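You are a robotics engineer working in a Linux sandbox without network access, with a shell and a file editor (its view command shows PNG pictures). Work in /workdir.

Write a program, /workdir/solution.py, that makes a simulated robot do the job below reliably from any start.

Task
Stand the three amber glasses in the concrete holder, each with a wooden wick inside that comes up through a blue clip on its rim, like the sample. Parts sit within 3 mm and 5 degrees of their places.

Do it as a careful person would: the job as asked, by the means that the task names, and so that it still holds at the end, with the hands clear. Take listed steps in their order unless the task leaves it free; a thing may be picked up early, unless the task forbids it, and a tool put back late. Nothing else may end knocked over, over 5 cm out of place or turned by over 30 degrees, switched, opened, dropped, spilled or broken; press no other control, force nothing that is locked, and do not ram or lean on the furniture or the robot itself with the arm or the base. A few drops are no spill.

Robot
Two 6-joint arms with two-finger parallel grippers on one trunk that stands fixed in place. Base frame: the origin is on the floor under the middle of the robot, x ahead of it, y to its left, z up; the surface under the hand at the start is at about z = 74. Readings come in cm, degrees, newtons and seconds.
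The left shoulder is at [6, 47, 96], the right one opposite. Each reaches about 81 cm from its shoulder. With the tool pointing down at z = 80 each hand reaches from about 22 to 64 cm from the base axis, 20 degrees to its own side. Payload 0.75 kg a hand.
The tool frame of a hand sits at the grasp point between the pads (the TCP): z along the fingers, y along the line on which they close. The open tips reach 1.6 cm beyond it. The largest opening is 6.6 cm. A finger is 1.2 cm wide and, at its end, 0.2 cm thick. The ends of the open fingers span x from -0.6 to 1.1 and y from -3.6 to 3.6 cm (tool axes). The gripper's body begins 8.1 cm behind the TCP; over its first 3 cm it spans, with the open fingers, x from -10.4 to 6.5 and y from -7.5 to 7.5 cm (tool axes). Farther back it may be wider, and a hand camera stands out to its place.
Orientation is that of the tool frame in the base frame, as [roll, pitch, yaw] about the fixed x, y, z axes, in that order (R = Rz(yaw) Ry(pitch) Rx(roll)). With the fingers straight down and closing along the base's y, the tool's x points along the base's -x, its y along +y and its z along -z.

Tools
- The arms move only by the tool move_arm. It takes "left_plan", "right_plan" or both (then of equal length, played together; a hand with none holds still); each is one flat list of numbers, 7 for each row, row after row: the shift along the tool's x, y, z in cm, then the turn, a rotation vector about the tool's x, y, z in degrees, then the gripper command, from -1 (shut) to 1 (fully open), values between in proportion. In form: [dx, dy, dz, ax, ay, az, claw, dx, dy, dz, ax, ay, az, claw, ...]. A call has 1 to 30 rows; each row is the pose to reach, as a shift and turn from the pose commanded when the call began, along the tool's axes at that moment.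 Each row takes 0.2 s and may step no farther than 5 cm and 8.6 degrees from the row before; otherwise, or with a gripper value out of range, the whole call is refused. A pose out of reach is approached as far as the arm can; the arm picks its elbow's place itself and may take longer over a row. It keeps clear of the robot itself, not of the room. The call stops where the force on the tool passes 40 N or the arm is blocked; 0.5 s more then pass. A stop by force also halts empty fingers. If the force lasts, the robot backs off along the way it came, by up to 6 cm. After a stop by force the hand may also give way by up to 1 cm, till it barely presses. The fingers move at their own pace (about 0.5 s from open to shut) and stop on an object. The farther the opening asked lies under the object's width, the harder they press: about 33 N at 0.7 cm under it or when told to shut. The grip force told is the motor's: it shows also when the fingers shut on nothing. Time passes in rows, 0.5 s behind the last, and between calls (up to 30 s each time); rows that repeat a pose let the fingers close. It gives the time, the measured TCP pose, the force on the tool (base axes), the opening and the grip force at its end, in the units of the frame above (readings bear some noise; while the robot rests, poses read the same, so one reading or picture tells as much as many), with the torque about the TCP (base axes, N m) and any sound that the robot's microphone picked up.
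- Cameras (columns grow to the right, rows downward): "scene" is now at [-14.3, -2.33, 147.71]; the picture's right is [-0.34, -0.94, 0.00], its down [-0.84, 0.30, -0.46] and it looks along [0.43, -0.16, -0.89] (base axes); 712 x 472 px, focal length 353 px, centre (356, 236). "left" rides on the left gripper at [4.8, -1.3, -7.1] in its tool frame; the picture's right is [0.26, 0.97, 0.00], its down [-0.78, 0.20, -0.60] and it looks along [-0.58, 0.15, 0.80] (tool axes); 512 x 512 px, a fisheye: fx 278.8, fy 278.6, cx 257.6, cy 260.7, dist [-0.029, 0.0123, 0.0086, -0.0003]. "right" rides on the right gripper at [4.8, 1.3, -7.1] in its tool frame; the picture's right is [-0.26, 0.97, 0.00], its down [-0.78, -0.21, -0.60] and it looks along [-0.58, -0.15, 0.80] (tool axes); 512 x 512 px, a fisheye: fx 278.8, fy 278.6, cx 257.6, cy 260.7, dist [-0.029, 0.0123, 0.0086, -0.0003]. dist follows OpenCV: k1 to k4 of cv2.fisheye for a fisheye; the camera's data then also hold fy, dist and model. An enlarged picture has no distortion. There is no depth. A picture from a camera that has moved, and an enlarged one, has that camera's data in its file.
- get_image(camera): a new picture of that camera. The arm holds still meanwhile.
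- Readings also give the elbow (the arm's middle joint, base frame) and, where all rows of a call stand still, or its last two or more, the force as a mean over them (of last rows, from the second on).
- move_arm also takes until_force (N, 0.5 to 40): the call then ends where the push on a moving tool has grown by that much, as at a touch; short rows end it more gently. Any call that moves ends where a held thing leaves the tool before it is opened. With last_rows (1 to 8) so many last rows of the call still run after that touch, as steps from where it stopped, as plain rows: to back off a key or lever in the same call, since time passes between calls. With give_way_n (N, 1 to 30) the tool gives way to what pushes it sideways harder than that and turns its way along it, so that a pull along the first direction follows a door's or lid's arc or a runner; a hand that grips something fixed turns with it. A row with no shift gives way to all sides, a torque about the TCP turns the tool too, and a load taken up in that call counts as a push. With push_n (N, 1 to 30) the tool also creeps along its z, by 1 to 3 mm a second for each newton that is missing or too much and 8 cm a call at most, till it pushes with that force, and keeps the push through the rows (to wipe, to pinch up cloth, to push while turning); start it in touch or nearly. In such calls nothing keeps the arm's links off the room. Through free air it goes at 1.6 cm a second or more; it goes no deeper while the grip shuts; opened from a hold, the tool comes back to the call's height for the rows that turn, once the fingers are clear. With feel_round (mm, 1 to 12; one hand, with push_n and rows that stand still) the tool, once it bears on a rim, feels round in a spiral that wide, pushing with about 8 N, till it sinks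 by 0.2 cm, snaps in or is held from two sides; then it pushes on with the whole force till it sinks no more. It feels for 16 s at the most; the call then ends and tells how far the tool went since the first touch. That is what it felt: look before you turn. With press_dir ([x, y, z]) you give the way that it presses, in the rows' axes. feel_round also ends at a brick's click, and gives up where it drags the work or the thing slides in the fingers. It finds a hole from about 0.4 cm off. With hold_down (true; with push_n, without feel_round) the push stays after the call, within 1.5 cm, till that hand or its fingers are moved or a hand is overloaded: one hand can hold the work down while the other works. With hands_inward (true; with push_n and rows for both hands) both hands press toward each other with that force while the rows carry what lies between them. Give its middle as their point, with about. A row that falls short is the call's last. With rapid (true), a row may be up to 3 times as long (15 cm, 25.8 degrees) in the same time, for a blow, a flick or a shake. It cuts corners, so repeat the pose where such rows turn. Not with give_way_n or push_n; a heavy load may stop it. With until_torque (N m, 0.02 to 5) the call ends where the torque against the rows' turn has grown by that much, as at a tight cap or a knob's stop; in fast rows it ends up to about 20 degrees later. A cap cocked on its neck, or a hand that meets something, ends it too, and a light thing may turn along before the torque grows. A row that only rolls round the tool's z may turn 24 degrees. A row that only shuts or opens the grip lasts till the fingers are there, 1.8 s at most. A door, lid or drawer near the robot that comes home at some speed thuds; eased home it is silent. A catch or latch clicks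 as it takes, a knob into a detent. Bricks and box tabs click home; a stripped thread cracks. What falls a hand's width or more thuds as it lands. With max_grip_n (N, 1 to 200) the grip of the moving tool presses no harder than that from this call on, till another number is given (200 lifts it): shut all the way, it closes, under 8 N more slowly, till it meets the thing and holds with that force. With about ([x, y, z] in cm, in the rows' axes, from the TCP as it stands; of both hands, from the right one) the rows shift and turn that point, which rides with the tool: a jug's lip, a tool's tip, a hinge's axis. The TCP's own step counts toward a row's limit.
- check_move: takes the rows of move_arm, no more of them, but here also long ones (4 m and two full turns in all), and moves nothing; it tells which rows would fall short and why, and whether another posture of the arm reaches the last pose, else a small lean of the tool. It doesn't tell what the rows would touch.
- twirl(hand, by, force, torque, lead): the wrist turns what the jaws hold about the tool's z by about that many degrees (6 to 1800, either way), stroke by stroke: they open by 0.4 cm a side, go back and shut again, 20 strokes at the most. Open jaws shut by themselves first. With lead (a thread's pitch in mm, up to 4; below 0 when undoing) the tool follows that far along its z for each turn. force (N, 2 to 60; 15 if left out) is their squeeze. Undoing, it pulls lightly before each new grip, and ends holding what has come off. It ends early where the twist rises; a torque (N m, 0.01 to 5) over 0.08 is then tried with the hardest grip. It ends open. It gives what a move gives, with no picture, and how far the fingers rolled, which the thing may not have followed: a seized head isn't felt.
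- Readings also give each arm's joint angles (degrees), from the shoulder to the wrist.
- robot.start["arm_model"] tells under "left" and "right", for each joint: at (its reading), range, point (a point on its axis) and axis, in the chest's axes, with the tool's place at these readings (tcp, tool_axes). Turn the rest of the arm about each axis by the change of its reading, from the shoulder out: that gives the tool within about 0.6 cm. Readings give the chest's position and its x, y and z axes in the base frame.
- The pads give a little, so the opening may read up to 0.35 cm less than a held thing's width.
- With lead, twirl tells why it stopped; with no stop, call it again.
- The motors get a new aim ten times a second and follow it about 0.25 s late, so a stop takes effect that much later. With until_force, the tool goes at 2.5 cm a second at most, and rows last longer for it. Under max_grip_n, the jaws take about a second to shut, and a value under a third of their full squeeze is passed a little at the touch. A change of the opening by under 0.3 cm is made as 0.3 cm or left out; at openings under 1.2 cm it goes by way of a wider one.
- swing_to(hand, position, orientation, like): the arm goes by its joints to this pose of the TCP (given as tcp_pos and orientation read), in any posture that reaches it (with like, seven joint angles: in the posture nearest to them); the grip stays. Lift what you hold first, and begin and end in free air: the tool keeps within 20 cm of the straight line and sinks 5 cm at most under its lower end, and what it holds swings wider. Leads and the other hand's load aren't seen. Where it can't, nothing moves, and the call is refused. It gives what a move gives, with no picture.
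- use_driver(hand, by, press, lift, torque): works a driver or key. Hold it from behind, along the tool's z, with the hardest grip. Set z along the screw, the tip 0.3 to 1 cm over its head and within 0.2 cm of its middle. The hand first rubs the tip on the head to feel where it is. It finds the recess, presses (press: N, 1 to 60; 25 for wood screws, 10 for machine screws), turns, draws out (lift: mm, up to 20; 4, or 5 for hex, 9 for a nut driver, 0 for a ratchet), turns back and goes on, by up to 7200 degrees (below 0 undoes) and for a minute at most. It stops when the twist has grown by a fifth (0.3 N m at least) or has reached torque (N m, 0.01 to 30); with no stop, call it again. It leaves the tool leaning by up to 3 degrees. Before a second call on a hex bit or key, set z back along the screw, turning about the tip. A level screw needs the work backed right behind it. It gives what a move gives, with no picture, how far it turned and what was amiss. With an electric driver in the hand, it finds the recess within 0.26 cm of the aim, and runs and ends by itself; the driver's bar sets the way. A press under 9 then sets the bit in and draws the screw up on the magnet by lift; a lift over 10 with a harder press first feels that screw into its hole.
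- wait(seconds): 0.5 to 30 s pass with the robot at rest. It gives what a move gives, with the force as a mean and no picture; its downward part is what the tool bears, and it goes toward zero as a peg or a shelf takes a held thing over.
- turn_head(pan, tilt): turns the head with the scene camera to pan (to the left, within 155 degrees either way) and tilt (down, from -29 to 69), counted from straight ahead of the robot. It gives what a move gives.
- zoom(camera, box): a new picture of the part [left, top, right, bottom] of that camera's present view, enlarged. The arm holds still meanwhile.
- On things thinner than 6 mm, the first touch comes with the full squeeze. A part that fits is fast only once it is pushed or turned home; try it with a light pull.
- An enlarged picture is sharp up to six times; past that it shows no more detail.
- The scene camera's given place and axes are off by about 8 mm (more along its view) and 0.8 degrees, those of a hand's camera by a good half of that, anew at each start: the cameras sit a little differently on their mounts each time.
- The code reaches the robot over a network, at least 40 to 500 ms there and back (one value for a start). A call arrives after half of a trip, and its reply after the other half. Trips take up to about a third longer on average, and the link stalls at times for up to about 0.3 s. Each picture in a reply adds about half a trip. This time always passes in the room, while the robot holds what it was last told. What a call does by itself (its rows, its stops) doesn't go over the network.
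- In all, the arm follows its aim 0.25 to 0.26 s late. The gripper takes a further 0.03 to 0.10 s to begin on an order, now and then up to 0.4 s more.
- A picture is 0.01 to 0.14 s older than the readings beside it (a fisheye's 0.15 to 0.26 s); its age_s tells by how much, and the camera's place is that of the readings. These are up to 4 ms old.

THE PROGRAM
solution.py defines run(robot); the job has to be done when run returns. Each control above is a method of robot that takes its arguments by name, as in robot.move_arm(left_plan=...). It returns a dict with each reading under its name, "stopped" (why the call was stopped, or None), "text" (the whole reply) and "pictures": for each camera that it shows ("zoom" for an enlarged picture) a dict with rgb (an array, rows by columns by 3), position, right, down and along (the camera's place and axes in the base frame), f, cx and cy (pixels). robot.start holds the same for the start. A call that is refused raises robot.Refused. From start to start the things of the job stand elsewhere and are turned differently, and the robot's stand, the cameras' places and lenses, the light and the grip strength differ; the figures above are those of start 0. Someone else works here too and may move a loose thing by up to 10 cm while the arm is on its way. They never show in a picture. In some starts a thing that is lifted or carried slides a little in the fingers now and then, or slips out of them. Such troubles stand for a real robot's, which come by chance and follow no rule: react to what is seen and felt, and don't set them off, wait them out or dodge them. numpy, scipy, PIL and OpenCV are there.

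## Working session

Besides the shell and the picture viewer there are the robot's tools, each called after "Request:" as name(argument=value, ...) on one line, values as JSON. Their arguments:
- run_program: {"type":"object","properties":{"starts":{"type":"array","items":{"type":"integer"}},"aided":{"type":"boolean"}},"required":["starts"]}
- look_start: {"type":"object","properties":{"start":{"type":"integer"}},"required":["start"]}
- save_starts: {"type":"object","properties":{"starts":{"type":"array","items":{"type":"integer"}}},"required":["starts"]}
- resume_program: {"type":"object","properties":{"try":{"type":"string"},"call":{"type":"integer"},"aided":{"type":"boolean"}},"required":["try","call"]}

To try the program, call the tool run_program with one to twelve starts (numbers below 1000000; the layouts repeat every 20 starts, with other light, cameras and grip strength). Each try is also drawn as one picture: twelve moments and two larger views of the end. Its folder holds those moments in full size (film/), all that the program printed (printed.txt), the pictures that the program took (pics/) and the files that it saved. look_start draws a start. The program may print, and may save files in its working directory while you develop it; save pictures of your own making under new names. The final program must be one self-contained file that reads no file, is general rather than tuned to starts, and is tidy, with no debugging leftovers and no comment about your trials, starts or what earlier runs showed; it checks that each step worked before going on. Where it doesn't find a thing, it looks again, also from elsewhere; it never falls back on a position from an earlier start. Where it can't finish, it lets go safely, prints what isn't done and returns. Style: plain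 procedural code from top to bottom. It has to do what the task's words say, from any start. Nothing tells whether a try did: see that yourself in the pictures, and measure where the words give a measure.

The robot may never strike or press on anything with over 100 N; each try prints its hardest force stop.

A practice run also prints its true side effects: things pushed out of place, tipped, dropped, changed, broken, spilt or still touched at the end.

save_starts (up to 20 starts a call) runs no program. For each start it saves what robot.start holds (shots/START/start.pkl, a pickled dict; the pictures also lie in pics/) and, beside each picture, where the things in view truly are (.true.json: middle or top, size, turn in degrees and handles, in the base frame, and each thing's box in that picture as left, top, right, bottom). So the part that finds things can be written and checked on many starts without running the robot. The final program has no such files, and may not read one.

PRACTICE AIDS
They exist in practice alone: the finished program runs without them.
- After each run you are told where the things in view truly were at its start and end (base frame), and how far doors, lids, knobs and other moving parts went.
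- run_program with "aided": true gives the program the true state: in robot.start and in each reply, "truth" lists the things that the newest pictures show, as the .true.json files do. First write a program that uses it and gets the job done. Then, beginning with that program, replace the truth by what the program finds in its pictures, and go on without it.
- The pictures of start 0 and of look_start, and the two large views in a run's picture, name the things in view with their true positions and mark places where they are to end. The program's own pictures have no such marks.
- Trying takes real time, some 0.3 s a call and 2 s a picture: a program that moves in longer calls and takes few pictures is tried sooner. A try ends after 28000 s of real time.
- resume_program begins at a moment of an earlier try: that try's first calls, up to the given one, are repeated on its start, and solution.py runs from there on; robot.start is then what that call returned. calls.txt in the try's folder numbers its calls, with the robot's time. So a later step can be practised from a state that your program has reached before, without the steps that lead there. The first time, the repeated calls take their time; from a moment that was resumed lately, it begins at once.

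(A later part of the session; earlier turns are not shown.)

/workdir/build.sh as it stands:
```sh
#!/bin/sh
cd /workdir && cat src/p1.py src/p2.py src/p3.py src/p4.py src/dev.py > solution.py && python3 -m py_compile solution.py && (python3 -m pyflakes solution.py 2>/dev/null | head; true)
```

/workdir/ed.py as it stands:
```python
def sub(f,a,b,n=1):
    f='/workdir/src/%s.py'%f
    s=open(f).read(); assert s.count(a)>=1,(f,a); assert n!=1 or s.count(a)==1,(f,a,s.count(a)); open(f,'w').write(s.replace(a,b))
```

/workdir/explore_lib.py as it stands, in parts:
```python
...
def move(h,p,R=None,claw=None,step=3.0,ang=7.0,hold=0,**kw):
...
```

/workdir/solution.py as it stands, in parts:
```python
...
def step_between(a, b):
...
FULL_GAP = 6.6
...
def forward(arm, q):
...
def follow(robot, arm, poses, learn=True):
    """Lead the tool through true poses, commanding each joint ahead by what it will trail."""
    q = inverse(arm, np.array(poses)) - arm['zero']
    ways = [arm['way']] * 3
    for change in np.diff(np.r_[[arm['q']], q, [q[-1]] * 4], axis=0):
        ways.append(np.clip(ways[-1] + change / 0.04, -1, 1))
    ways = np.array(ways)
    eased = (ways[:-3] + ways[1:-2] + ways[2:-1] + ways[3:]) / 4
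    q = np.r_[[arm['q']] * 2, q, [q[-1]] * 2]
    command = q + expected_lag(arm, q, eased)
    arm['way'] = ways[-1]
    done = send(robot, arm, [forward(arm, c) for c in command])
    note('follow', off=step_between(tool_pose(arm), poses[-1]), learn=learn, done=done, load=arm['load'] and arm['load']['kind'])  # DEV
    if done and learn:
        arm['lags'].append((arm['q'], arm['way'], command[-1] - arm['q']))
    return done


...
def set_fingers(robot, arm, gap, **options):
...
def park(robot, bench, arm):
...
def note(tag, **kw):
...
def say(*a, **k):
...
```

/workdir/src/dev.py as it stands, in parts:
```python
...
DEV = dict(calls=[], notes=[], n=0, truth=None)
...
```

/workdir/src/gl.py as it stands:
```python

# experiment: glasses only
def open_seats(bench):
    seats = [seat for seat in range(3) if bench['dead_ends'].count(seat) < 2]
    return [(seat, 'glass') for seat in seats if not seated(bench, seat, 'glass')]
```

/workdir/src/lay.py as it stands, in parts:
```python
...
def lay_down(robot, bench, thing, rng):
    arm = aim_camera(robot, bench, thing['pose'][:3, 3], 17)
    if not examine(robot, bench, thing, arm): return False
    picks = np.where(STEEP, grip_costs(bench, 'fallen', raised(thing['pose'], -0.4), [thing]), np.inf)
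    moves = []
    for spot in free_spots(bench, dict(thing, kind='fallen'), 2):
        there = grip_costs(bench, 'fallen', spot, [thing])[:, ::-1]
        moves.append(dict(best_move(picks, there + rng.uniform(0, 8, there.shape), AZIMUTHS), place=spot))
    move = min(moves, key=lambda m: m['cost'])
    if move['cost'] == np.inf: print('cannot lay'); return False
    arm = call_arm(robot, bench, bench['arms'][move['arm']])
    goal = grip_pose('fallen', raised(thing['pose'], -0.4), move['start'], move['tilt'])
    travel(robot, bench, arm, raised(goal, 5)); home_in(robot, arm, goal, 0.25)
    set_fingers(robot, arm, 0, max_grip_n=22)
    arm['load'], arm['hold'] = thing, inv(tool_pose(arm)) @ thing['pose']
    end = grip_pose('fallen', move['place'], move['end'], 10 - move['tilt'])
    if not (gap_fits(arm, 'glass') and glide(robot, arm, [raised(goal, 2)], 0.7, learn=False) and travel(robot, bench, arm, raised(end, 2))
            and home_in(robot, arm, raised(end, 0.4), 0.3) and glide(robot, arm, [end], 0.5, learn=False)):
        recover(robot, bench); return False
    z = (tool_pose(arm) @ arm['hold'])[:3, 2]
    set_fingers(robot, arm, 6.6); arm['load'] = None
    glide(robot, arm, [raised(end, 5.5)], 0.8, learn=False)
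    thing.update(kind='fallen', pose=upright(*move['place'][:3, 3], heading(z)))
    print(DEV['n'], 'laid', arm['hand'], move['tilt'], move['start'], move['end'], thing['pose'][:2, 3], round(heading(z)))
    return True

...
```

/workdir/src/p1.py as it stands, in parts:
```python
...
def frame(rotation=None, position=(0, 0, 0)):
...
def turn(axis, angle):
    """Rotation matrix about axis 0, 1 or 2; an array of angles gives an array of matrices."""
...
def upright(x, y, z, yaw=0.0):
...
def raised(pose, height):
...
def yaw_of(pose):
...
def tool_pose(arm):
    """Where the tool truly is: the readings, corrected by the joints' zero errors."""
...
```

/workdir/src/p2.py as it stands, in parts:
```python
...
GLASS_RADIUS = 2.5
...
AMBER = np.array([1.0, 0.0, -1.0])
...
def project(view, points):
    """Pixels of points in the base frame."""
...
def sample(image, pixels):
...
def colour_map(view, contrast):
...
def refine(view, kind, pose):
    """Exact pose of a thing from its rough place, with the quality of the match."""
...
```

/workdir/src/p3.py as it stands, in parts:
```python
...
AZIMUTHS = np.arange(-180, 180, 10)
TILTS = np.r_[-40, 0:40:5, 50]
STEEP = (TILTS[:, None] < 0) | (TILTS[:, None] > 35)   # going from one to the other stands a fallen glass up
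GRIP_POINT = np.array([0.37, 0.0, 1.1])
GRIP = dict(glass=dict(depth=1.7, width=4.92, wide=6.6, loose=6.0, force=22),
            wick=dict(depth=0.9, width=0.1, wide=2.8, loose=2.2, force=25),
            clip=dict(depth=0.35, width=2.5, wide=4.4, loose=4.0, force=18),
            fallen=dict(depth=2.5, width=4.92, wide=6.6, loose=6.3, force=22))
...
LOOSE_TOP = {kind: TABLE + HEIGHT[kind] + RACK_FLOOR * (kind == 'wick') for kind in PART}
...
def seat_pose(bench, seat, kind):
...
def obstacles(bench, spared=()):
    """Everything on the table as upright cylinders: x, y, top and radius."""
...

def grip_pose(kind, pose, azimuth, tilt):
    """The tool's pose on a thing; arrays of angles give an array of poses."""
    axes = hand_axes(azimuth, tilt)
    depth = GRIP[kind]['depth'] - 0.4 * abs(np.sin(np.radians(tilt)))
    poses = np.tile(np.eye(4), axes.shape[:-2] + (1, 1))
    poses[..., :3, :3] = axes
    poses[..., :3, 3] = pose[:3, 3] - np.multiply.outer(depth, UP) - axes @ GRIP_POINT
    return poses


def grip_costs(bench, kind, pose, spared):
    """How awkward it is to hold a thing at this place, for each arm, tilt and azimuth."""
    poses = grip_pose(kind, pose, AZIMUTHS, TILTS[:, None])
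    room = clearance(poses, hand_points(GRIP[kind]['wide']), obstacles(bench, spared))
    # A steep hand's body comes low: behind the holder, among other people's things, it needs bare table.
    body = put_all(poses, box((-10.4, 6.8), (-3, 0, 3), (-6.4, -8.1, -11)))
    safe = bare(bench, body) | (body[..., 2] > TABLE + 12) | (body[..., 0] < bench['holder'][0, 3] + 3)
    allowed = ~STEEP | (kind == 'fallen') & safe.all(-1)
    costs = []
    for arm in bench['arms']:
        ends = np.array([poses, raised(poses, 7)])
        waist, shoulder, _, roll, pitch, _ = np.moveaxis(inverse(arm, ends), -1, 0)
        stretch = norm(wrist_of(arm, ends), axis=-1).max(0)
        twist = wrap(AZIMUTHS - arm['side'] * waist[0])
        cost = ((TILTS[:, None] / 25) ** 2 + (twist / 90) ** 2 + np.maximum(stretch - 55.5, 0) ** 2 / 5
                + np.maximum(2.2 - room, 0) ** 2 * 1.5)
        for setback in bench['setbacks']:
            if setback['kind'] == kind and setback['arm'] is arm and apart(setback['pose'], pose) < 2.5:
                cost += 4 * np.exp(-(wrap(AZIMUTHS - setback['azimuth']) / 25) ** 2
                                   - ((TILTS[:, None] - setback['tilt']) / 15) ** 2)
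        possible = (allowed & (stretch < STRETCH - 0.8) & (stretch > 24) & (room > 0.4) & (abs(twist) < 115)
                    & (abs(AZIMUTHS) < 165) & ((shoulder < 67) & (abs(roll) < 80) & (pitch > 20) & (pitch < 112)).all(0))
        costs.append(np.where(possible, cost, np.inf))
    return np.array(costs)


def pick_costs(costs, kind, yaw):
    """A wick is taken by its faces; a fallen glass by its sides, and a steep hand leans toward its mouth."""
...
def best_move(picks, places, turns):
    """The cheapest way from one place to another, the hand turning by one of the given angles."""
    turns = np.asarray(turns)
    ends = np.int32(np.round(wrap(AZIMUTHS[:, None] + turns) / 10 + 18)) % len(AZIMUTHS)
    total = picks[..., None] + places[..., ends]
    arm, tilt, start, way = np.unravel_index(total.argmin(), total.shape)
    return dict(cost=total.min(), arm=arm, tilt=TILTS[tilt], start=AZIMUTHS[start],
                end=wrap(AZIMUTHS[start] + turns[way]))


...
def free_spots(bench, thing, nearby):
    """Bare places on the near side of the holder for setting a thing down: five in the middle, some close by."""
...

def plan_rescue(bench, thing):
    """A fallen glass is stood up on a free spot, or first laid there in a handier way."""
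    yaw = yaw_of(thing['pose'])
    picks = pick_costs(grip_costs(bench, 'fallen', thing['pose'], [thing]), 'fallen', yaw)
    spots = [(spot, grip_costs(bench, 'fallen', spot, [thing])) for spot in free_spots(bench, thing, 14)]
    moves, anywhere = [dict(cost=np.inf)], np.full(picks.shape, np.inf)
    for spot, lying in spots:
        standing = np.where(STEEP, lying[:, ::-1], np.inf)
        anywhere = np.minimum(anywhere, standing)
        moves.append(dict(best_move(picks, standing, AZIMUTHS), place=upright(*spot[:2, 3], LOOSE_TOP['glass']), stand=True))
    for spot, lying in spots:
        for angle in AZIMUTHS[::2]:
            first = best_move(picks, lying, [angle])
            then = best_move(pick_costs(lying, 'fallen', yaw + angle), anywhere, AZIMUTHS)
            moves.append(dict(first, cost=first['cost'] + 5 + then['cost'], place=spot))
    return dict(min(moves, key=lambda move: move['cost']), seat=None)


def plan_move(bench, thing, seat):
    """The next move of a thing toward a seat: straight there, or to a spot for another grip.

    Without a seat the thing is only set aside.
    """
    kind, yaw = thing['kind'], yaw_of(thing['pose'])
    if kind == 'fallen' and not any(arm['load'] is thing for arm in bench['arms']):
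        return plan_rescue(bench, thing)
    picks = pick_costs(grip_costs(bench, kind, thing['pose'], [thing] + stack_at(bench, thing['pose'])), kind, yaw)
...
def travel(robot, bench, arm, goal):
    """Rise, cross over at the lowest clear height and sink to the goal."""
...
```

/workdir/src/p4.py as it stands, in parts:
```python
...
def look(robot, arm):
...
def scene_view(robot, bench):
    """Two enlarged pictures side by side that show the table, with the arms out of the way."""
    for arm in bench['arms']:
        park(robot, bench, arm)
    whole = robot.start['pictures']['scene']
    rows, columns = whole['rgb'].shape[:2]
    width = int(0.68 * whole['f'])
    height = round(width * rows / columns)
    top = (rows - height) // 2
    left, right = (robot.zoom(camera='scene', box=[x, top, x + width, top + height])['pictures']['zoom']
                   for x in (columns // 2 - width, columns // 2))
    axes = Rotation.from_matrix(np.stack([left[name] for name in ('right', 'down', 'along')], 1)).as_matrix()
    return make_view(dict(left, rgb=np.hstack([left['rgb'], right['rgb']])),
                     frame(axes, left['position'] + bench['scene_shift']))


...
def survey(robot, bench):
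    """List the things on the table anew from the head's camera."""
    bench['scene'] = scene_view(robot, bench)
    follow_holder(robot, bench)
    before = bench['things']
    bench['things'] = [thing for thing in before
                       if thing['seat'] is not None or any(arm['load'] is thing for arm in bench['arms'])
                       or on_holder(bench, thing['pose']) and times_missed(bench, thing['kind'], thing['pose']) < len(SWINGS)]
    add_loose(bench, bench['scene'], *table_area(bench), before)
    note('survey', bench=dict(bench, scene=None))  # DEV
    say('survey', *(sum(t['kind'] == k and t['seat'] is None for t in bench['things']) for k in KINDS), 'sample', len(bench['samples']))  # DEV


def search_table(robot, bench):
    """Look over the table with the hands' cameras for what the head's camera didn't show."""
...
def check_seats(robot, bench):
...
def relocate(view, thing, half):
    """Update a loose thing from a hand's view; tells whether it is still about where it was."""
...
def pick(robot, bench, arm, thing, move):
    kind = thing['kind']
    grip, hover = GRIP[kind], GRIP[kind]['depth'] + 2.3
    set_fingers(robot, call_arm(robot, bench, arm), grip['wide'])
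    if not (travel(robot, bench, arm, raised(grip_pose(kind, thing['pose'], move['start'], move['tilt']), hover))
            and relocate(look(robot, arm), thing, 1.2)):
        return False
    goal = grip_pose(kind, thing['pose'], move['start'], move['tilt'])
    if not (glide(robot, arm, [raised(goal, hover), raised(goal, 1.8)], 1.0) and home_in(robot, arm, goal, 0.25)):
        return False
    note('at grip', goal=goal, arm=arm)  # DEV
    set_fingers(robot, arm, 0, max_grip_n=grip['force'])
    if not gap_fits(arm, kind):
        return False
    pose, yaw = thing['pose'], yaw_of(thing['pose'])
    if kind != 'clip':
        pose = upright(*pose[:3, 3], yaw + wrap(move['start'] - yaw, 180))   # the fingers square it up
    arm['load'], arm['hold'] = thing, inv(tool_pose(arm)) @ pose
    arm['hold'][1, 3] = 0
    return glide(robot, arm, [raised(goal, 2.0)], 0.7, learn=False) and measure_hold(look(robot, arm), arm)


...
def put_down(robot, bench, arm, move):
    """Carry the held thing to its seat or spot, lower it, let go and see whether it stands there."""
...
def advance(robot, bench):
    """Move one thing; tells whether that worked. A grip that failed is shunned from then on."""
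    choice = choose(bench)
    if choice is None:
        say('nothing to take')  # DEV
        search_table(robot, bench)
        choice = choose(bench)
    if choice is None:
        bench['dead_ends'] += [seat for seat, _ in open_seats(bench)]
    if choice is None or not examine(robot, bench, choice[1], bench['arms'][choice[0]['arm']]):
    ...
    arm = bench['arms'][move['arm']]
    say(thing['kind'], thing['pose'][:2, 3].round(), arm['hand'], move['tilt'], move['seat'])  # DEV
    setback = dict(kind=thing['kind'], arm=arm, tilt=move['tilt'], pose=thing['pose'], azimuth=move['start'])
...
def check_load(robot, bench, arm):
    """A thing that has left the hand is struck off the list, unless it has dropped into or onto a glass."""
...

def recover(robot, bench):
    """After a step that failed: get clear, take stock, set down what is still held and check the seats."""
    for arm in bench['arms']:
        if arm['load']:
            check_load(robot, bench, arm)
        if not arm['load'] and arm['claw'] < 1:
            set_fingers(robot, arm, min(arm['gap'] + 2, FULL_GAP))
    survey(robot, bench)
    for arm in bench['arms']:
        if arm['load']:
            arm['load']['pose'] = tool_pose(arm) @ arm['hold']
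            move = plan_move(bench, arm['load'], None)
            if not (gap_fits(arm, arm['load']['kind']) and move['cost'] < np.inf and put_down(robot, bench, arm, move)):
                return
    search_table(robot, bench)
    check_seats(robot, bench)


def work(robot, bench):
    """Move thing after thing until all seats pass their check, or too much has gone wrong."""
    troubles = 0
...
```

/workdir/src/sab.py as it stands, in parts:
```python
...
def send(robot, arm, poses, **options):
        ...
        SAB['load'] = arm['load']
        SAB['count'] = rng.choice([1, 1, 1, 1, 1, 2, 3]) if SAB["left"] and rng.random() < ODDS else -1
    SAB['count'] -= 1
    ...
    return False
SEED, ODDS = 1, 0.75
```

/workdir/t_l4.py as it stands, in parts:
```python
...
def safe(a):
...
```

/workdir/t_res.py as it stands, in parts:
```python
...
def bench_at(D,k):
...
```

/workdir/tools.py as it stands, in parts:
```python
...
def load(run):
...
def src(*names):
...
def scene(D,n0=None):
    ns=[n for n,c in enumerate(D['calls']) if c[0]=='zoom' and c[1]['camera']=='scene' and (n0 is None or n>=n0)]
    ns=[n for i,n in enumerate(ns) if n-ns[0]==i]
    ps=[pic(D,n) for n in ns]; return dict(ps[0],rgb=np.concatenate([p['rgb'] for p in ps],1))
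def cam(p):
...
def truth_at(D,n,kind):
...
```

```bash
cd /workdir && sed -i 's/if n-ns\[0\]==i\]$/if n-ns[0]==i][:2]/' tools.py && grep -n 'n-ns' tools.py && sed -i 's/Pool(6)/Pool(2)/' t_fal.py && time python3 t_fal.py && python3 - <<'E'
from ed import sub
sub('p2',"amber = np.float32(sample(colour_map(view, AMBER), project(view, places)) > 0.75)","amber = np.clip(sample(colour_map(view, AMBER), project(view, places)) / 0.6 - 0.5, 0, 1)")
E
python3 t_fal.py
```

```text
35:    ns=[n for i,n in enumerate(ns) if n-ns[0]==i][:2]
lying 68
    ('022_start118', 71, (-126.0, 217.8, 2.5)) 0 0
    ('022_start118', 114, (-126.0, 217.8, 2.5)) 0 0
    ('022_start118', 140, (-126.0, 217.8, 2.5)) 0 0
    ('022_start118', 181, (-126.0, 217.8, 2.5)) 0 0
    ('025_start0', 165, (57.2, 8.0, 76.5)) 0 0
    ('025_start0', 221, (57.2, 8.0, 76.5)) 0 0
[0.   0.   0.   0.   0.   0.   0.   0.   0.   0.   0.   0.23 0.23 0.28 0.29 0.29 0.29 0.3  0.34 0.35 0.4  0.4  0.41 0.41 0.42 0.44 0.46 0.46 0.46 0.46 0.46 0.47 0.48
 0.48 0.48 0.48 0.52 0.52 0.53 0.54 0.55 0.55 0.56 0.56 0.57 0.57 0.57 0.57 0.57 0.58 0.58 0.58 0.58 0.58 0.58 0.58 0.58 0.58 0.58 0.58 0.58 0.58 0.58 0.58 0.58 0.58
 0.61 0.61]
stand 108
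    ('023_start1', 33, (np.float64(44.0), np.float64(37.0))) 0.25 0.84
    ('026_start1', 118, (np.float64(44.0), np.float64(37.0))) 0.25 0.83
    ('026_start1', 108, (np.float64(44.0), np.float64(37.0))) 0.25 0.83
    ('026_start1', 126, (np.float64(44.0), np.float64(37.0))) 0.25 0.83
    ('026_start1', 33, (np.float64(44.0), np.float64(37.0))) 0.25 0.83
    ('026_start1', 51, (np.float64(44.0), np.float64(37.0))) 0.25 0.83
sample 139
    ('026_start10', 101, (np.float64(46.0), np.float64(31.0))) 0.22 0.54
    ('025_start9', 32, (np.float64(49.0), np.float64(33.0))) 0.36 0.53
    ('025_start9', 218, (np.float64(49.0), np.float64(33.0))) 0.36 0.53
    ('025_start9', 72, (np.float64(49.0), np.float64(33.0))) 0.36 0.53
    ('025_start9', 157, (np.float64(49.0), np.float64(33.0))) 0.36 0.53
    ('026_start10', 32, (np.float64(46.0), np.float64(31.0))) 0.22 0.53
false 4
    ('026_start6', 129, (np.float64(48.0), np.float64(57.0))) 0.46 0.58
    ('026_start6', 76, (np.float64(48.0), np.float64(56.0))) 0.52 0.51
    ('022_start3', 94, (np.float64(39.0), np.float64(49.0))) 0.25 0.46
    ('025_start0', 116, (np.float64(45.0), np.float64(16.0))) 0.2 0.43
lying 68
    ('022_start118', 71, (-126.0, 217.8, 2.5)) 0 0
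    ('022_start118', 114, (-126.0, 217.8, 2.5)) 0 0
    ('022_start118', 140, (-126.0, 217.8, 2.5)) 0 0
    ('022_start118', 181, (-126.0, 217.8, 2.5)) 0 0
    ('025_start0', 165, (57.2, 8.0, 76.5)) 0 0
    ('025_start0', 221, (57.2, 8.0, 76.5)) 0 0
[0.   0.   0.   0.   0.   0.   0.   0.   0.   0.21 0.21 0.27 0.27 0.35 0.35 0.37 0.37 0.39 0.41 0.42 0.46 0.46 0.46 0.47 0.48 0.48 0.49 0.49 0.49 0.49 0.49 0.5  0.5
 0.51 0.51 0.52 0.54 0.55 0.55 0.55 0.56 0.56 0.56 0.56 0.56 0.57 0.57 0.57 0.57 0.57 0.57 0.57 0.57 0.57 0.57 0.57 0.57 0.57 0.57 0.57 0.57 0.58 0.58 0.58 0.58 0.59
 0.61 0.61]
stand 330
    ('019_start112', 33, (np.float64(42.0), np.float64(42.0))) 0.34 0.84
    ('019_start112', 33, (np.float64(46.0), np.float64(45.0))) 0.3 0.84
    ('023_start1', 33, (np.float64(41.0), np.float64(35.0))) 0.3 0.84
    ('023_start1', 33, (np.float64(44.0), np.float64(37.0))) 0.29 0.84
    ('026_start1', 118, (np.float64(41.0), np.float64(35.0))) 0.32 0.83
    ('026_start1', 118, (np.float64(44.0), np.float64(37.0))) 0.29 0.83
sample 140
    ('026_start10', 101, (np.float64(45.0), np.float64(31.0))) 0.28 0.53
    ('026_start10', 32, (np.float64(46.0), np.float64(31.0))) 0.27 0.53
    ('026_start6', 32, (np.float64(45.0), np.float64(31.0))) 0.31 0.53
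    ('026_start10', 82, (np.float64(45.0), np.float64(31.0))) 0.28 0.53
    ('026_start10', 240, (np.float64(45.0), np.float64(31.0))) 0.28 0.53
    ('026_start6', 107, (np.float64(45.0), np.float64(31.0))) 0.31 0.53
false 50
    ('026_start6', 129, (np.float64(48.0), np.float64(57.0))) 0.46 0.58
    ('019_start101', 33, (np.float64(23.0), np.float64(-41.0))) 0.2 0.54
    ('026_start6', 76, (np.float64(48.0), np.float64(56.0))) 0.52 0.51
    ('026_start6', 76, (np.float64(52.0), np.float64(57.0))) 0.2 0.51
    ('019_start113', 32, (np.float64(67.0), np.float64(40.0))) 0.21 0.48
    ('019_start113', 41, (np.float64(68.0), np.float64(40.0))) 0.21 0.47
real	0m35.497s
user	1m8.443s
sys	0m1.378s
```

```bash
cd /workdir && cat > t_fal.py <<'E'
from tools import *
import sys
from multiprocessing import Pool
def one(d):
    g=src('p1','p2','p3','p4'); g['note']=lambda *a,**k:None; g['say']=print; g['KINDS']=('glass',)
    try: D=load(os.path.basename(d))
    except Exception: return []
    S=[(n,kw['bench']) for t,n,kw in D['notes'] if t=='survey']
    out=[]; last=None
    for n,B in S:
        zs=[m for m,x in enumerate(D['calls'][:n+1]) if x[0]=='zoom'][-2:]
        T={tuple(x['centre']):x for m in zs for x in truth_at(D,m,'glass') if 74<x['centre'][2]<82 and x['centre'][1]<100}
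        key=sorted((k,x['tilt']) for k,x in T.items())
        if key==last or not T: continue
        last=key
        p=scene(D,zs[0]); v=g['make_view'](p,g['frame'](cam(p)[:3,:3],p['position']+B['scene_shift']))
        B['things']=[t for t in B['things'] if t['seat'] is not None or any(a['load'] is t for a in B['arms'])]; B['misses']=[]
        g['add_loose'](B,v,*g['table_area'](B))
        L=[t['pose'][:2,3] for t in B['things'] if t['kind'] in('glass','fallen')]
        for k,x in T.items():
            e=min([np.linalg.norm(p-k[:2]) for p in L]+[99])
            out.append(('lying' if x['tilt']>60 else 'stand',e,d[5:],n,k,x['tilt']))
        for p in L:
            e=min(np.linalg.norm(p-k[:2]) for k in T)
            if e>3.5 and not any(a['load'] for a in B['arms']): out.append(('false',e,d[5:],n,p.round(),0))
    return out
if __name__=='__main__':
    R=sum(Pool(2).map(one,sorted(glob.glob('runs/02[1-9]*'))+sorted(glob.glob('runs/019*'))),[])
    for k in ('lying','stand','false'):
        A=sorted([r for r in R if r[0]==k],key=lambda r:-r[1])
        print(k,len(A),'bad',sum(r[1]>2.5 for r in A))
        for r in A[:12]:
            if r[1]>2: print('   ',round(r[1],1),r[2:])
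E
python3 t_fal.py
```

```text
lying 46 bad 7
    16.9 ('026_start8', 103, (57.0, -17.3, 76.5), 90)
    16.4 ('026_start8', 103, (56.3, -17.3, 76.5), 90)
    3.8 ('025_start0', 165, (57.2, 8.0, 76.5), 90)
    3.8 ('025_start0', 221, (57.2, 8.0, 76.5), 90)
    3.1 ('026_start8', 200, (39.7, 27.8, 76.5), 91)
    3.1 ('026_start8', 323, (39.7, 27.8, 76.5), 91)
    2.7 ('021_start12', 72, (45.5, 32.3, 76.5), 90)
stand 271 bad 5
    2.9 ('024_start15', 32, (37.7, 34.0, 76.9), 0)
    2.7 ('026_start1', 33, (41.8, 36.2, 76.9), 0)
    2.7 ('026_start1', 51, (41.8, 36.2, 76.9), 0)
    2.7 ('019_start103', 33, (42.8, 35.1, 76.9), 0)
    2.5 ('025_start0', 221, (37.9, 6.3, 78.8), 51)
    2.3 ('025_start0', 80, (39.3, 13.6, 79.1), 0)
    2.2 ('025_start0', 165, (37.9, 6.3, 78.8), 51)
false 2 bad 2
    3.8 ('025_start0', 165, array([53.,  8.]), 0)
    3.8 ('025_start0', 221, array([53.,  8.]), 0)
```

```bash
cd /workdir && python3 - <<'E'
from ed import sub
sub('p4',"""    rated = [(refine(view, shape, pose)[1] - handicap, *pose[:2, 3]) for shape, handicap in (('glass', 0), ('fallen', 0.2))""",
"""    rated = [(refine(view, shape, pose)[1] * weight, *pose[:2, 3]) for shape, weight in (('glass', 1), ('fallen', 0.58))""")
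sub('p3',"allowed = ~STEEP | (kind == 'fallen') & safe.all(-1)","allowed = ~STEEP | safe.all(-1)")
sub('p3',"""    return costs + np.where(askew < 22, (askew / 12) ** 2, np.inf) if kind == 'wick' else costs
""","""    if kind == 'wick':
        costs = costs + np.where(askew < 22, (askew / 12) ** 2, np.inf)
    return np.where(STEEP, np.inf, costs)
""")
E
python3 t_fal.py; python3 t_log.py 026_start8 155 198 glass | cut -c1-190 | grep -v get_image | head -20; python3 - <<'E'
from tools import *
D=load('026_start8')
ns=[n for n,c in enumerate(D['calls']) if c[0]=='zoom']
Image.fromarray(scene(D,199)['rgb']).save('view/a.png')
E
```

```text
lying 46 bad 7
    16.9 ('026_start8', 103, (57.0, -17.3, 76.5), 90)
    16.4 ('026_start8', 103, (56.3, -17.3, 76.5), 90)
    10.0 ('021_start12', 72, (45.5, 32.3, 76.5), 90)
    3.8 ('025_start0', 165, (57.2, 8.0, 76.5), 90)
    3.8 ('025_start0', 221, (57.2, 8.0, 76.5), 90)
    3.1 ('026_start8', 200, (39.7, 27.8, 76.5), 91)
    3.1 ('026_start8', 323, (39.7, 27.8, 76.5), 91)
stand 271 bad 2
    2.9 ('024_start15', 32, (37.7, 34.0, 76.9), 0)
    2.5 ('025_start0', 221, (37.9, 6.3, 78.8), 51)
    2.3 ('025_start0', 80, (39.3, 13.6, 79.1), 0)
    2.2 ('025_start0', 165, (37.9, 6.3, 78.8), 51)
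false 3 bad 3
    5.5 ('021_start12', 72, array([39., 40.]), 0)
    3.8 ('025_start0', 165, array([53.,  8.]), 0)
    3.8 ('025_start0', 221, array([53.,  8.]), 0)
155 l 11 [48.03, 21.69, 80.65] [179.8, 28.7, 111.5] 6.59   [([48.4, 21.7, 76.9], 0), ([30.8, -22.5, 76.5], 90), ([31.5, 21.6, 76.9], 0)]
156 l 7 [47.89, 21.65, 79.57] [-179.8, 28.3, 111.5] 6.59   
157 l 7 [47.96, 21.6, 78.96] [180.0, 28.5, 111.5] 6.59   
158 l 5 [48.05, 21.55, 78.97] [179.8, 28.6, 111.6] 4.9   [([48.5, 21.7, 76.9], 0)]
159 l 10 [47.79, 21.4, 80.57] [-179.6, 28.2, 111.4] 4.9   [([48.2, 21.5, 78.5], 1)]
161 l 27 [46.95, 12.76, 83.48] [-179.6, 28.0, 108.4] 0.0 stopped in row 12 (left hand): the held thing left the tool; the comma  [([39.7, 27.8, 76.5], 91)]
162 swing_to left 
     > 162 TROUBLE
     > 162 lost glass [47.17 13.12 84.27]
163 l 2 [46.93, 12.8, 83.47] [-179.7, 27.9, 108.4] 1.99   
164 l 30 [34.7, 42.08, 102.87] [177.8, 1.9, -177.1] 1.99   
165 l 2 [34.71, 42.08, 102.89] [177.8, 1.9, -177.1] 1.99   
166 zoom scene 
167 zoom scene 
     > 167 survey 2 3 3 sample 1
168 l 2 [34.77, 42.1, 103.04] [177.9, 2.1, -177.0] 6.59   
169 l 22 [29.01, 25.6, 88.96] [178.6, 11.2, 136.1] 6.59   
     > 170 glass [31. 22.] left 30 0
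171 l 2 [29.0, 25.61, 88.94] [178.6, 11.2, 136.1] 6.59   
172 l 22 [30.45, 20.38, 83.38] [-177.1, 30.7, 171.2] 6.59   
```

View /workdir/view/a.png

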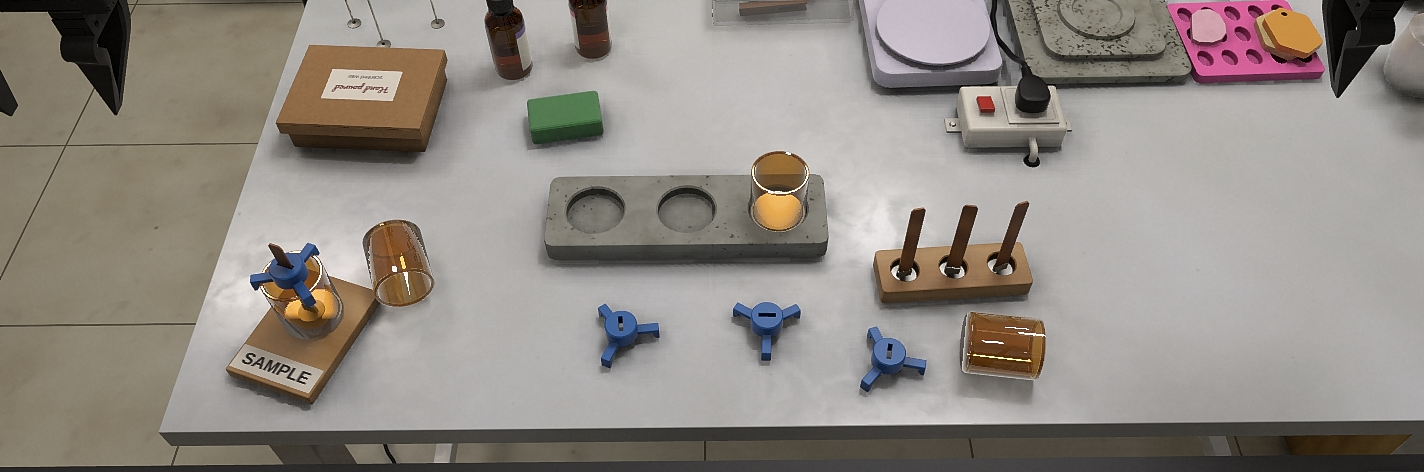

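```bash
cd /workdir && cat t_res3.py && python3 - <<'E'
from ed import sub
sub('p3','''def grip_pose(kind, pose, azimuth, tilt):
    """The tool's pose on a thing; arrays of angles give an array of poses."""
''','''def rolling(pose, angle):
    """The motion that rolls a fallen glass about its own axis; a hand can do so to lean away from something."""
    axis = raised(pose, -GLASS_RADIUS)
    return axis @ frame(turn(0, angle)) @ inv(axis)


def grip_pose(kind, pose, azimuth, tilt, roll):
    """The tool's pose on a thing; arrays of azimuths and tilts give an array of poses."""
''')
sub('p3','''axes @ GRIP_POINT
    return poses
''','''axes @ GRIP_POINT
    return rolling(pose, roll) @ poses
''')
sub('p3','''def grip_costs(bench, kind, pose, spared):''','''def grip_costs(bench, kind, pose, spared, roll=0):''')
sub('p3','''grip_pose(kind, pose, AZIMUTHS, TILTS[:, None])''','''grip_pose(kind, pose, AZIMUTHS, TILTS[:, None], roll)''')
sub('p3','''waist, shoulder, _, roll, pitch, _ =''','''waist, shoulder, _, forearm, pitch, _ =''')
sub('p3','''(abs(roll) < 80)''','''(abs(forearm) < 80)''')
sub('p3','''    return dict(cost=total.min(), arm=arm, tilt=TILTS[tilt], start=AZIMUTHS[start],
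''','''    return dict(cost=total.min(), arm=arm, tilt=TILTS[tilt], roll=0, start=AZIMUTHS[start],
''')
s=open('src/p3.py').read()
a=s.index('def plan_rescue('); b=s.index('def plan_move(')
s=s[:a]+'''def plan_rescue(bench, thing):
    """A fallen glass is stood up on a free spot, or first laid there in a handier way."""
    yaw, spots = yaw_of(thing['pose']), free_spots(bench, thing, 14)
    lying = [grip_costs(bench, 'fallen', spot, [thing]) for spot in spots]
    standing = [np.where(STEEP, costs[:, ::-1], np.inf) for costs in lying]
    moves, anywhere = [dict(cost=np.inf)], np.min(standing, axis=0, initial=np.inf)
    for roll in (0, 20, -20):
        picks = pick_costs(grip_costs(bench, 'fallen', thing['pose'], [thing], roll), 'fallen', yaw) + abs(roll) / 8
        for spot, laid, stood in zip(spots, lying, standing):
            moves.append(dict(best_move(picks, stood, AZIMUTHS), roll=roll, stand=True,
                              place=upright(*spot[:2, 3], LOOSE_TOP['glass'])))
            for angle in AZIMUTHS[::2]:
                first = best_move(picks, laid, [angle])
                then = best_move(pick_costs(laid, 'fallen', yaw + angle), anywhere, AZIMUTHS)
                moves.append(dict(first, roll=roll, cost=first['cost'] + 5 + then['cost'], place=spot))
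    return dict(min(moves, key=lambda move: move['cost']), seat=None)


'''+s[b:]
open('src/p3.py','w').write(s)
sub('p4','''    if not (travel(robot, bench, arm, raised(grip_pose(kind, thing['pose'], move['start'], move['tilt']), hover))
            and relocate(look(robot, arm), thing, 1.2)):
        return False
    goal = grip_pose(kind, thing['pose'], move['start'], move['tilt'])
''','''    if not (travel(robot, bench, arm, raised(grip_pose(kind, thing['pose'], *angles), hover))
            and relocate(look(robot, arm), thing, 1.2)):
        return False
    goal = grip_pose(kind, thing['pose'], *angles)
''')
sub('p4','''    kind = thing['kind']
    grip, hover = GRIP[kind], GRIP[kind]['depth'] + 2.3
''','''    kind, angles = thing['kind'], (move['start'], move['tilt'], move['roll'])
    grip, hover = GRIP[kind], GRIP[kind]['depth'] + 2.3
''')
sub('p4','''    arm['load'], arm['hold'] = thing, inv(tool_pose(arm)) @ pose
''','''    arm['load'], arm['hold'] = thing, inv(tool_pose(arm)) @ rolling(thing['pose'], move['roll']) @ pose
''')
sub('p4',"""arm['hand'], move['tilt'], move['seat'])  # DEV""","""arm['hand'], move['tilt'], move['roll'], move['seat'])  # DEV""")
E
sed -i "s/move\['start'\], move\['tilt'\])/move['start'], move['tilt'], 0)/; s/10 - move\['tilt'\])/10 - move['tilt'], 0)/" src/lay.py; grep -n grip_pose src/*.py | cut -c1-150
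```

```text
from t_res import *
from multiprocessing import Pool
def job(d):
    D=load(os.path.basename(d)); B=bench_at(D,0); rng=np.random.default_rng(len(d)+int(d.split('start')[1])); out=[]
    hx,hy=B['holder'][:2,3]; G=[t for t in B['things'] if t['kind']=='glass']; t=G[0]
    for k,o in enumerate(G[1:]):
        if rng.random()<.5: o.update(seat=k,pose=seat_pose(B,k,'glass'))
    while len(out)<12:
        P=upright(hx+rng.uniform(-18,8),hy+rng.uniform(-20,32),79,rng.uniform(-180,180))
        O=obstacles(B,[t]); 
        if (norm(O[:,:2]-P[:2,3],axis=1)-O[:,3]).min()<2.6: continue
        t.update(kind='fallen',pose=P); m=plan_rescue(B,t)
        picks=pick_costs(grip_costs(B,'fallen',P,[t]),'fallen',yaw_of(P))
        out.append((P[0,3]-hx,P[1,3]-hy,yaw_of(P),m['cost'],bool(m.get('stand')),np.isfinite(picks).any(),(norm(O[:,:2]-P[:2,3],axis=1)-O[:,3]).min(),hx,hy))
    return out
R=np.array(sum(Pool(2).map(job,sorted(glob.glob('runs/019_*')+glob.glob('runs/017_*')+glob.glob('runs/023_*'))),[]))
print(len(R),'feasible',np.isfinite(R[:,3]).mean(),'direct',R[:,4].mean(),'no pick',1-R[:,5].mean())
print(R[~np.isfinite(R[:,3])][:,[0,1,2,5,6,7,8]].round(0)[:40].tolist())
src/lay.py:14:    goal = grip_pose('fallen', raised(thing['pose'], -0.4), move['start'], move['tilt'], 0)
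src/lay.py:18:    end = grip_pose('fallen', move['place'], move['end'], 10 - move['tilt'], 0)
src/p3.py:80:def grip_pose(kind, pose, azimuth, tilt, roll):
src/p3.py:92:    poses = grip_pose(kind, pose, AZIMUTHS, TILTS[:, None], roll)
src/p4.py:352:    if not (travel(robot, bench, arm, raised(grip_pose(kind, thing['pose'], *angles), hover))
src/p4.py:355:    goal = grip_pose(kind, thing['pose'], *angles)
```

```bash
cd /workdir && cat > t_res4.py <<'E'
from t_res import *
from multiprocessing import Pool
def job(d):
    D=load(os.path.basename(d)); B=bench_at(D,0); rng=np.random.default_rng(len(d)+int(d.split('start')[1])); out=[]
    hx,hy=B['holder'][:2,3]; G=[t for t in B['things'] if t['kind']=='glass']; t=G[0]
    for k,o in enumerate(G[1:]):
        if rng.random()<.5: o.update(seat=k,pose=seat_pose(B,k,'glass'))
    for mode in (0,0,1,2,2,3,3,3):
      for _ in range(50):
        if mode==0: P=upright(hx-6.5,hy+rng.uniform(-12,12),79,rng.choice([-90,90])+rng.uniform(-5,5))
        if mode==1: P=upright(hx+rng.uniform(-4,4),hy+15.1,79,rng.choice([0,180])+rng.uniform(-5,5))
        if mode==2:
            a=rng.uniform(-150,-30); S=B['samples'][0]; P=upright(S[0,3]+rng.uniform(7,9)*np.cos(np.radians(a)),S[1,3]+8*np.sin(np.radians(a)),79,a+rng.choice([-90,90]))
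        if mode==3: P=upright(hx+rng.uniform(-18,8),hy+rng.uniform(-20,32),79,rng.uniform(-180,180))
        O=obstacles(B,[t]); O=O[7:] if mode<3 else O
        if (norm(O[:,:2]-P[:2,3],axis=1)-O[:,3]).min()>2.6: break
      else: continue
      t.update(kind='fallen',pose=P); m=plan_rescue(B,t)
      out.append((mode,P[0,3]-hx,P[1,3]-hy,yaw_of(P),m['cost'],m.get('roll',0),bool(m.get('stand')),hx,hy))
    return out
R=np.array(sum(Pool(2).map(job,sorted(glob.glob('runs/019_*')+glob.glob('runs/017_*')+glob.glob('runs/023_*'))),[]))
for k in range(4):
    A=R[R[:,0]==k]; ok=np.isfinite(A[:,4]); print(k,len(A),'feasible',ok.mean(),'rolled',(A[ok,5]!=0).mean(),'direct',A[ok,6].mean()); print(A[~ok][:12,[1,2,3,7,8]].round().tolist())
E
time python3 t_res4.py
```

```text
0 40 feasible 0.875 rolled 1.0 direct 0.08571428571428572
[[-6.0, 2.0, -89.0, 50.0, -2.0], [-6.0, 2.0, 94.0, 50.0, -2.0], [-6.0, -11.0, -88.0, 46.0, 13.0], [-6.0, -10.0, 91.0, 45.0, 13.0], [-6.0, -3.0, -91.0, 50.0, -2.0]]
1 20 feasible 0.7 rolled 1.0 direct 0.0
[[4.0, 15.0, 177.0, 45.0, 3.0], [2.0, 15.0, -1.0, 51.0, 3.0], [-3.0, 15.0, -2.0, 45.0, 3.0], [-1.0, 15.0, 178.0, 56.0, 12.0], [-2.0, 15.0, 177.0, 45.0, 3.0], [1.0, 15.0, -5.0, 50.0, -2.0]]
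2 40 feasible 0.8 rolled 1.0 direct 0.0625
[[-8.0, 23.0, -158.0, 45.0, 3.0], [-18.0, 26.0, -58.0, 45.0, 3.0], [-5.0, 28.0, 129.0, 46.0, 13.0], [-12.0, 30.0, -56.0, 50.0, 13.0], [-8.0, 27.0, 161.0, 50.0, 13.0], [-11.0, 29.0, -47.0, 50.0, 3.0], [-11.0, 29.0, -47.0, 50.0, 3.0], [-9.0, 28.0, 158.0, 50.0, 13.0]]
3 60 feasible 0.9 rolled 0.12962962962962962 direct 0.5555555555555556
[[7.0, 3.0, -136.0, 51.0, 3.0], [8.0, 10.0, -129.0, 51.0, 3.0], [6.0, 13.0, 129.0, 45.0, 3.0], [-5.0, 19.0, -18.0, 45.0, 3.0], [8.0, -4.0, 102.0, 45.0, 3.0], [8.0, 18.0, 69.0, 50.0, -2.0]]
real	0m57.202s
user	1m41.956s
sys	0m0.491s
```

```bash
cd /workdir && python3 - <<'E'
from tools import *
R=[]
for d in sorted(glob.glob('runs/026*')):
    D=load(os.path.basename(d))
    cal=[n for t,n,kw in D['notes'] if t=='calibrated'][0]
    for t,n,kw in D['notes']:
        if t=='follow' and kw['done']: R.append((np.linalg.norm(kw['off'][:3]),np.linalg.norm(kw['off'][3:]),kw['learn'],d[5:],n,kw['load'],n<cal))
for learn in (True,False):
    A=np.array([r[:2] for r in R if r[2]==learn]); print(learn,len(A),np.percentile(A,[50,90,99,100],axis=0).T)
for r in sorted(R,key=lambda r:-r[0])[:14]: print(np.round(r[:2],2),r[2:])
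E
python3 t_log.py 026_start3 42 52 glass | cut -c1-200; grep -n "fell short" -r runs/026_start3/printed.txt;  python3 t_log.py 026_start3 66 76 glass | cut -c1-200
```

```text
True 758 [[0.13 0.3  0.73 0.94]
 [0.27 0.49 0.91 1.21]]
False 154 [[0.15 0.54 0.91 1.15]
 [0.28 0.62 1.18 1.42]]
[1.15 1.42] (False, '026_start8', 143, 'fallen', False)
[0.96 1.33] (False, '026_start1', 170, 'glass', False)
[0.94 0.65] (True, '026_start8', 62, 'glass', False)
[0.94 1.1 ] (True, '026_start3', 149, 'glass', False)
[0.92 0.63] (True, '026_start7', 158, 'glass', False)
[0.9  1.21] (True, '026_start8', 139, 'fallen', False)
[0.86 0.84] (False, '026_start2', 42, 'glass', False)
[0.86 0.99] (True, '026_start8', 142, 'fallen', False)
[0.81 0.99] (True, '026_start0', 82, 'glass', False)
[0.8  0.79] (False, '026_start2', 116, 'glass', False)
[0.79 0.88] (True, '026_start8', 278, 'glass', False)
[0.75 0.94] (False, '026_start10', 43, 'glass', False)
[0.75 0.59] (False, '026_start0', 80, 'glass', False)
[0.73 0.77] (True, '026_start1', 69, 'glass', False)
42 l 5 [42.74, 35.14, 79.29] [-179.4, 16.5, 160.2] 4.87   [([52.2, 38.1, 76.9], 0), ([42.8, 35.0, 76.9], 0), ([34.6, 35.7, 76.9], 0)]
43 l 10 [42.86, 35.12, 81.31] [-179.2, 16.3, 160.5] 4.84   [([42.9, 35.0, 78.9], 0)]
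44 get_image left 
45 l 30 [50.31, 4.74, 83.15] [-178.3, 14.9, 139.7] 4.84   [([50.5, 5.0, 80.7], 1)]
46 get_image left 
47 l 6 [50.15, 4.74, 82.48] [-178.6, 14.8, 139.7] 4.84   [([50.3, 5.0, 80.0], 1)]
48 l 7 [50.19, 4.69, 81.82] [-178.6, 14.6, 139.7] 4.84   [([50.4, 4.9, 79.4], 2)]
49 l 8 [50.21, 4.65, 83.17] [-178.5, 14.8, 139.6] 4.84   [([50.4, 4.9, 80.7], 1)]
50 l 6 [50.33, 4.48, 82.84] [-178.3, 15.5, 139.6] 4.84   [([50.5, 4.7, 80.4], 1)]
51 l 7 [50.38, 4.5, 82.08] [-178.3, 15.5, 140.1] 4.84   [([50.6, 4.7, 79.6], 1)]
52 l 8 [50.15, 4.7, 83.22] [-178.3, 14.6, 140.0] 4.84   [([50.3, 4.9, 80.7], 2)]
1:The left arm did not finish a move: it fell short
66 l 7 [52.52, 38.03, 80.03] [-178.7, 6.7, 169.9] 6.55   [([52.2, 38.1, 76.9], 0), ([50.5, 4.8, 78.1], 0), ([34.6, 35.7, 76.9], 0)]
67 l 7 [52.45, 38.16, 79.22] [-178.5, 6.3, 170.2] 6.55   
68 l 5 [52.54, 38.23, 79.21] [-178.5, 6.6, 170.8] 4.93   [([52.3, 38.2, 76.9], 0)]
69 l 10 [52.43, 38.21, 81.02] [-178.4, 6.4, 170.3] 4.93   [([52.1, 38.2, 78.7], 0)]
70 get_image left 
71 l 6 [52.1, 38.17, 82.33] [-178.4, 5.5, 169.7] 4.93   [([51.8, 38.2, 80.0], 1)]
72 l 23 [51.69, 26.17, 83.22] [-178.5, 6.5, 150.9] 0.0 stopped in row 8 (left hand): the held thing left the tool; the comman  [([51.1, 30.6, 76.9], 0)]
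73 l 4 [51.68, 26.17, 83.21] [-178.6, 6.5, 150.9] 0.0   
74 swing_to left 
75 swing_to left 
     > 75 SLIP glass [51.1 26.8 83.8] ([51.1, 30.6, 76.9], 0) 0.0
     > 75 TROUBLE
     > 75 lost glass [51.11 26.86 83.82]
76 l 2 [51.69, 26.13, 83.26] [-178.4, 6.7, 150.9] 1.99   
```

```bash
cd /workdir && python3 - <<'E'
from ed import sub
sub('p1','''    done = send(robot, arm, [forward(arm, c) for c in command])
    note('follow', off=step_between(tool_pose(arm), poses[-1]), learn=learn, done=done, load=arm['load'] and arm['load']['kind'])  # DEV
    if done and learn:
        arm['lags'].append((arm['q'], arm['way'], command[-1] - arm['q']))
    return done
''','''    if not send(robot, arm, [forward(arm, c) for c in command]):
        return False
    off = step_between(tool_pose(arm), poses[-1])
    note('follow', off=off, learn=learn, done=True, load=arm['load'] and arm['load']['kind'])  # DEV
    arrived = norm(off[:3]) < 1.8 and norm(off[3:]) < 3
    if not arrived: say('not arrived', off)  # DEV
    if arrived and learn:
        arm['lags'].append((arm['q'], arm['way'], command[-1] - arm['q']))
    return arrived
''')
sub('p1','''    """Lead the tool through true poses, commanding each joint ahead by what it will trail."""''',
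'''    """Lead the tool through true poses, commanding each joint ahead by what it will trail. Tells whether it arrived."""''')
sub('p4','''    """Two enlarged pictures side by side that show the table, with the arms out of the way."""
    for arm in bench['arms']:
        park(robot, bench, arm)
''','''    """Two enlarged pictures side by side that show the table, with the empty hands out of the way."""
    for arm in bench['arms']:
        if not arm['load']:
            park(robot, bench, arm)
''')
sub('p4','''    bench['things'] = [thing for thing in before
                       if thing['seat'] is not None or any(arm['load'] is thing for arm in bench['arms'])
                       or on_holder''','''    bench['things'] = [thing for thing in before if thing['seat'] is not None
                       or on_holder''')
s=open('src/p4.py').read()
a=s.index('def recover('); b=s.index('def work(')
s=s[:a]+'''def recover(robot, bench):
    """After a step that failed: set down what is still held, take stock and check the seats."""
    for arm in bench['arms']:
        if arm['load']:
            check_load(robot, bench, arm)
        if arm['load']:
            bench['scene'] = scene_view(robot, bench)
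            move = plan_move(bench, arm['load'], None)
            if move['cost'] < np.inf:
                put_down(robot, bench, arm, move)
            if arm['load']:
                return
        if arm['claw'] < 1:
            set_fingers(robot, arm, min(arm['gap'] + 2, FULL_GAP))
    survey(robot, bench)
    search_table(robot, bench)
    check_seats(robot, bench)


'''+s[b:]
open('src/p4.py','w').write(s)
E
grep -n "def survey" -A12 src/p4.py; sed -i 's/^SEED, ODDS = 1, 0.75/SEED, ODDS = 2, 0.75/; s/rng.choice(\[1, 1, 1, 1, 1, 2, 3\])/rng.choice([1, 1, 1, 1, 1, 1, 1, 1, 2, 3])/' src/sab.py; ./build.sh && cat src/sab.py src/gl.py >> solution.py && python3 -m py_compile solution.py
```

```text
164:def survey(robot, bench):
165-    """List the things on the table anew from the head's camera."""
166-    bench['scene'] = scene_view(robot, bench)
167-    follow_holder(robot, bench)
168-    before = bench['things']
169-    bench['things'] = [thing for thing in before if thing['seat'] is not None
170-                       or on_holder(bench, thing['pose']) and times_missed(bench, thing['kind'], thing['pose']) < len(SWINGS)]
171-    add_loose(bench, bench['scene'], *table_area(bench), before)
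172-    note('survey', bench=dict(bench, scene=None))  # DEV
173-    say('survey', *(sum(t['kind'] == k and t['seat'] is None for t in bench['things']) for k in KINDS), 'sample', len(bench['samples']))  # DEV
174-
175-
176-def search_table(robot, bench):
```

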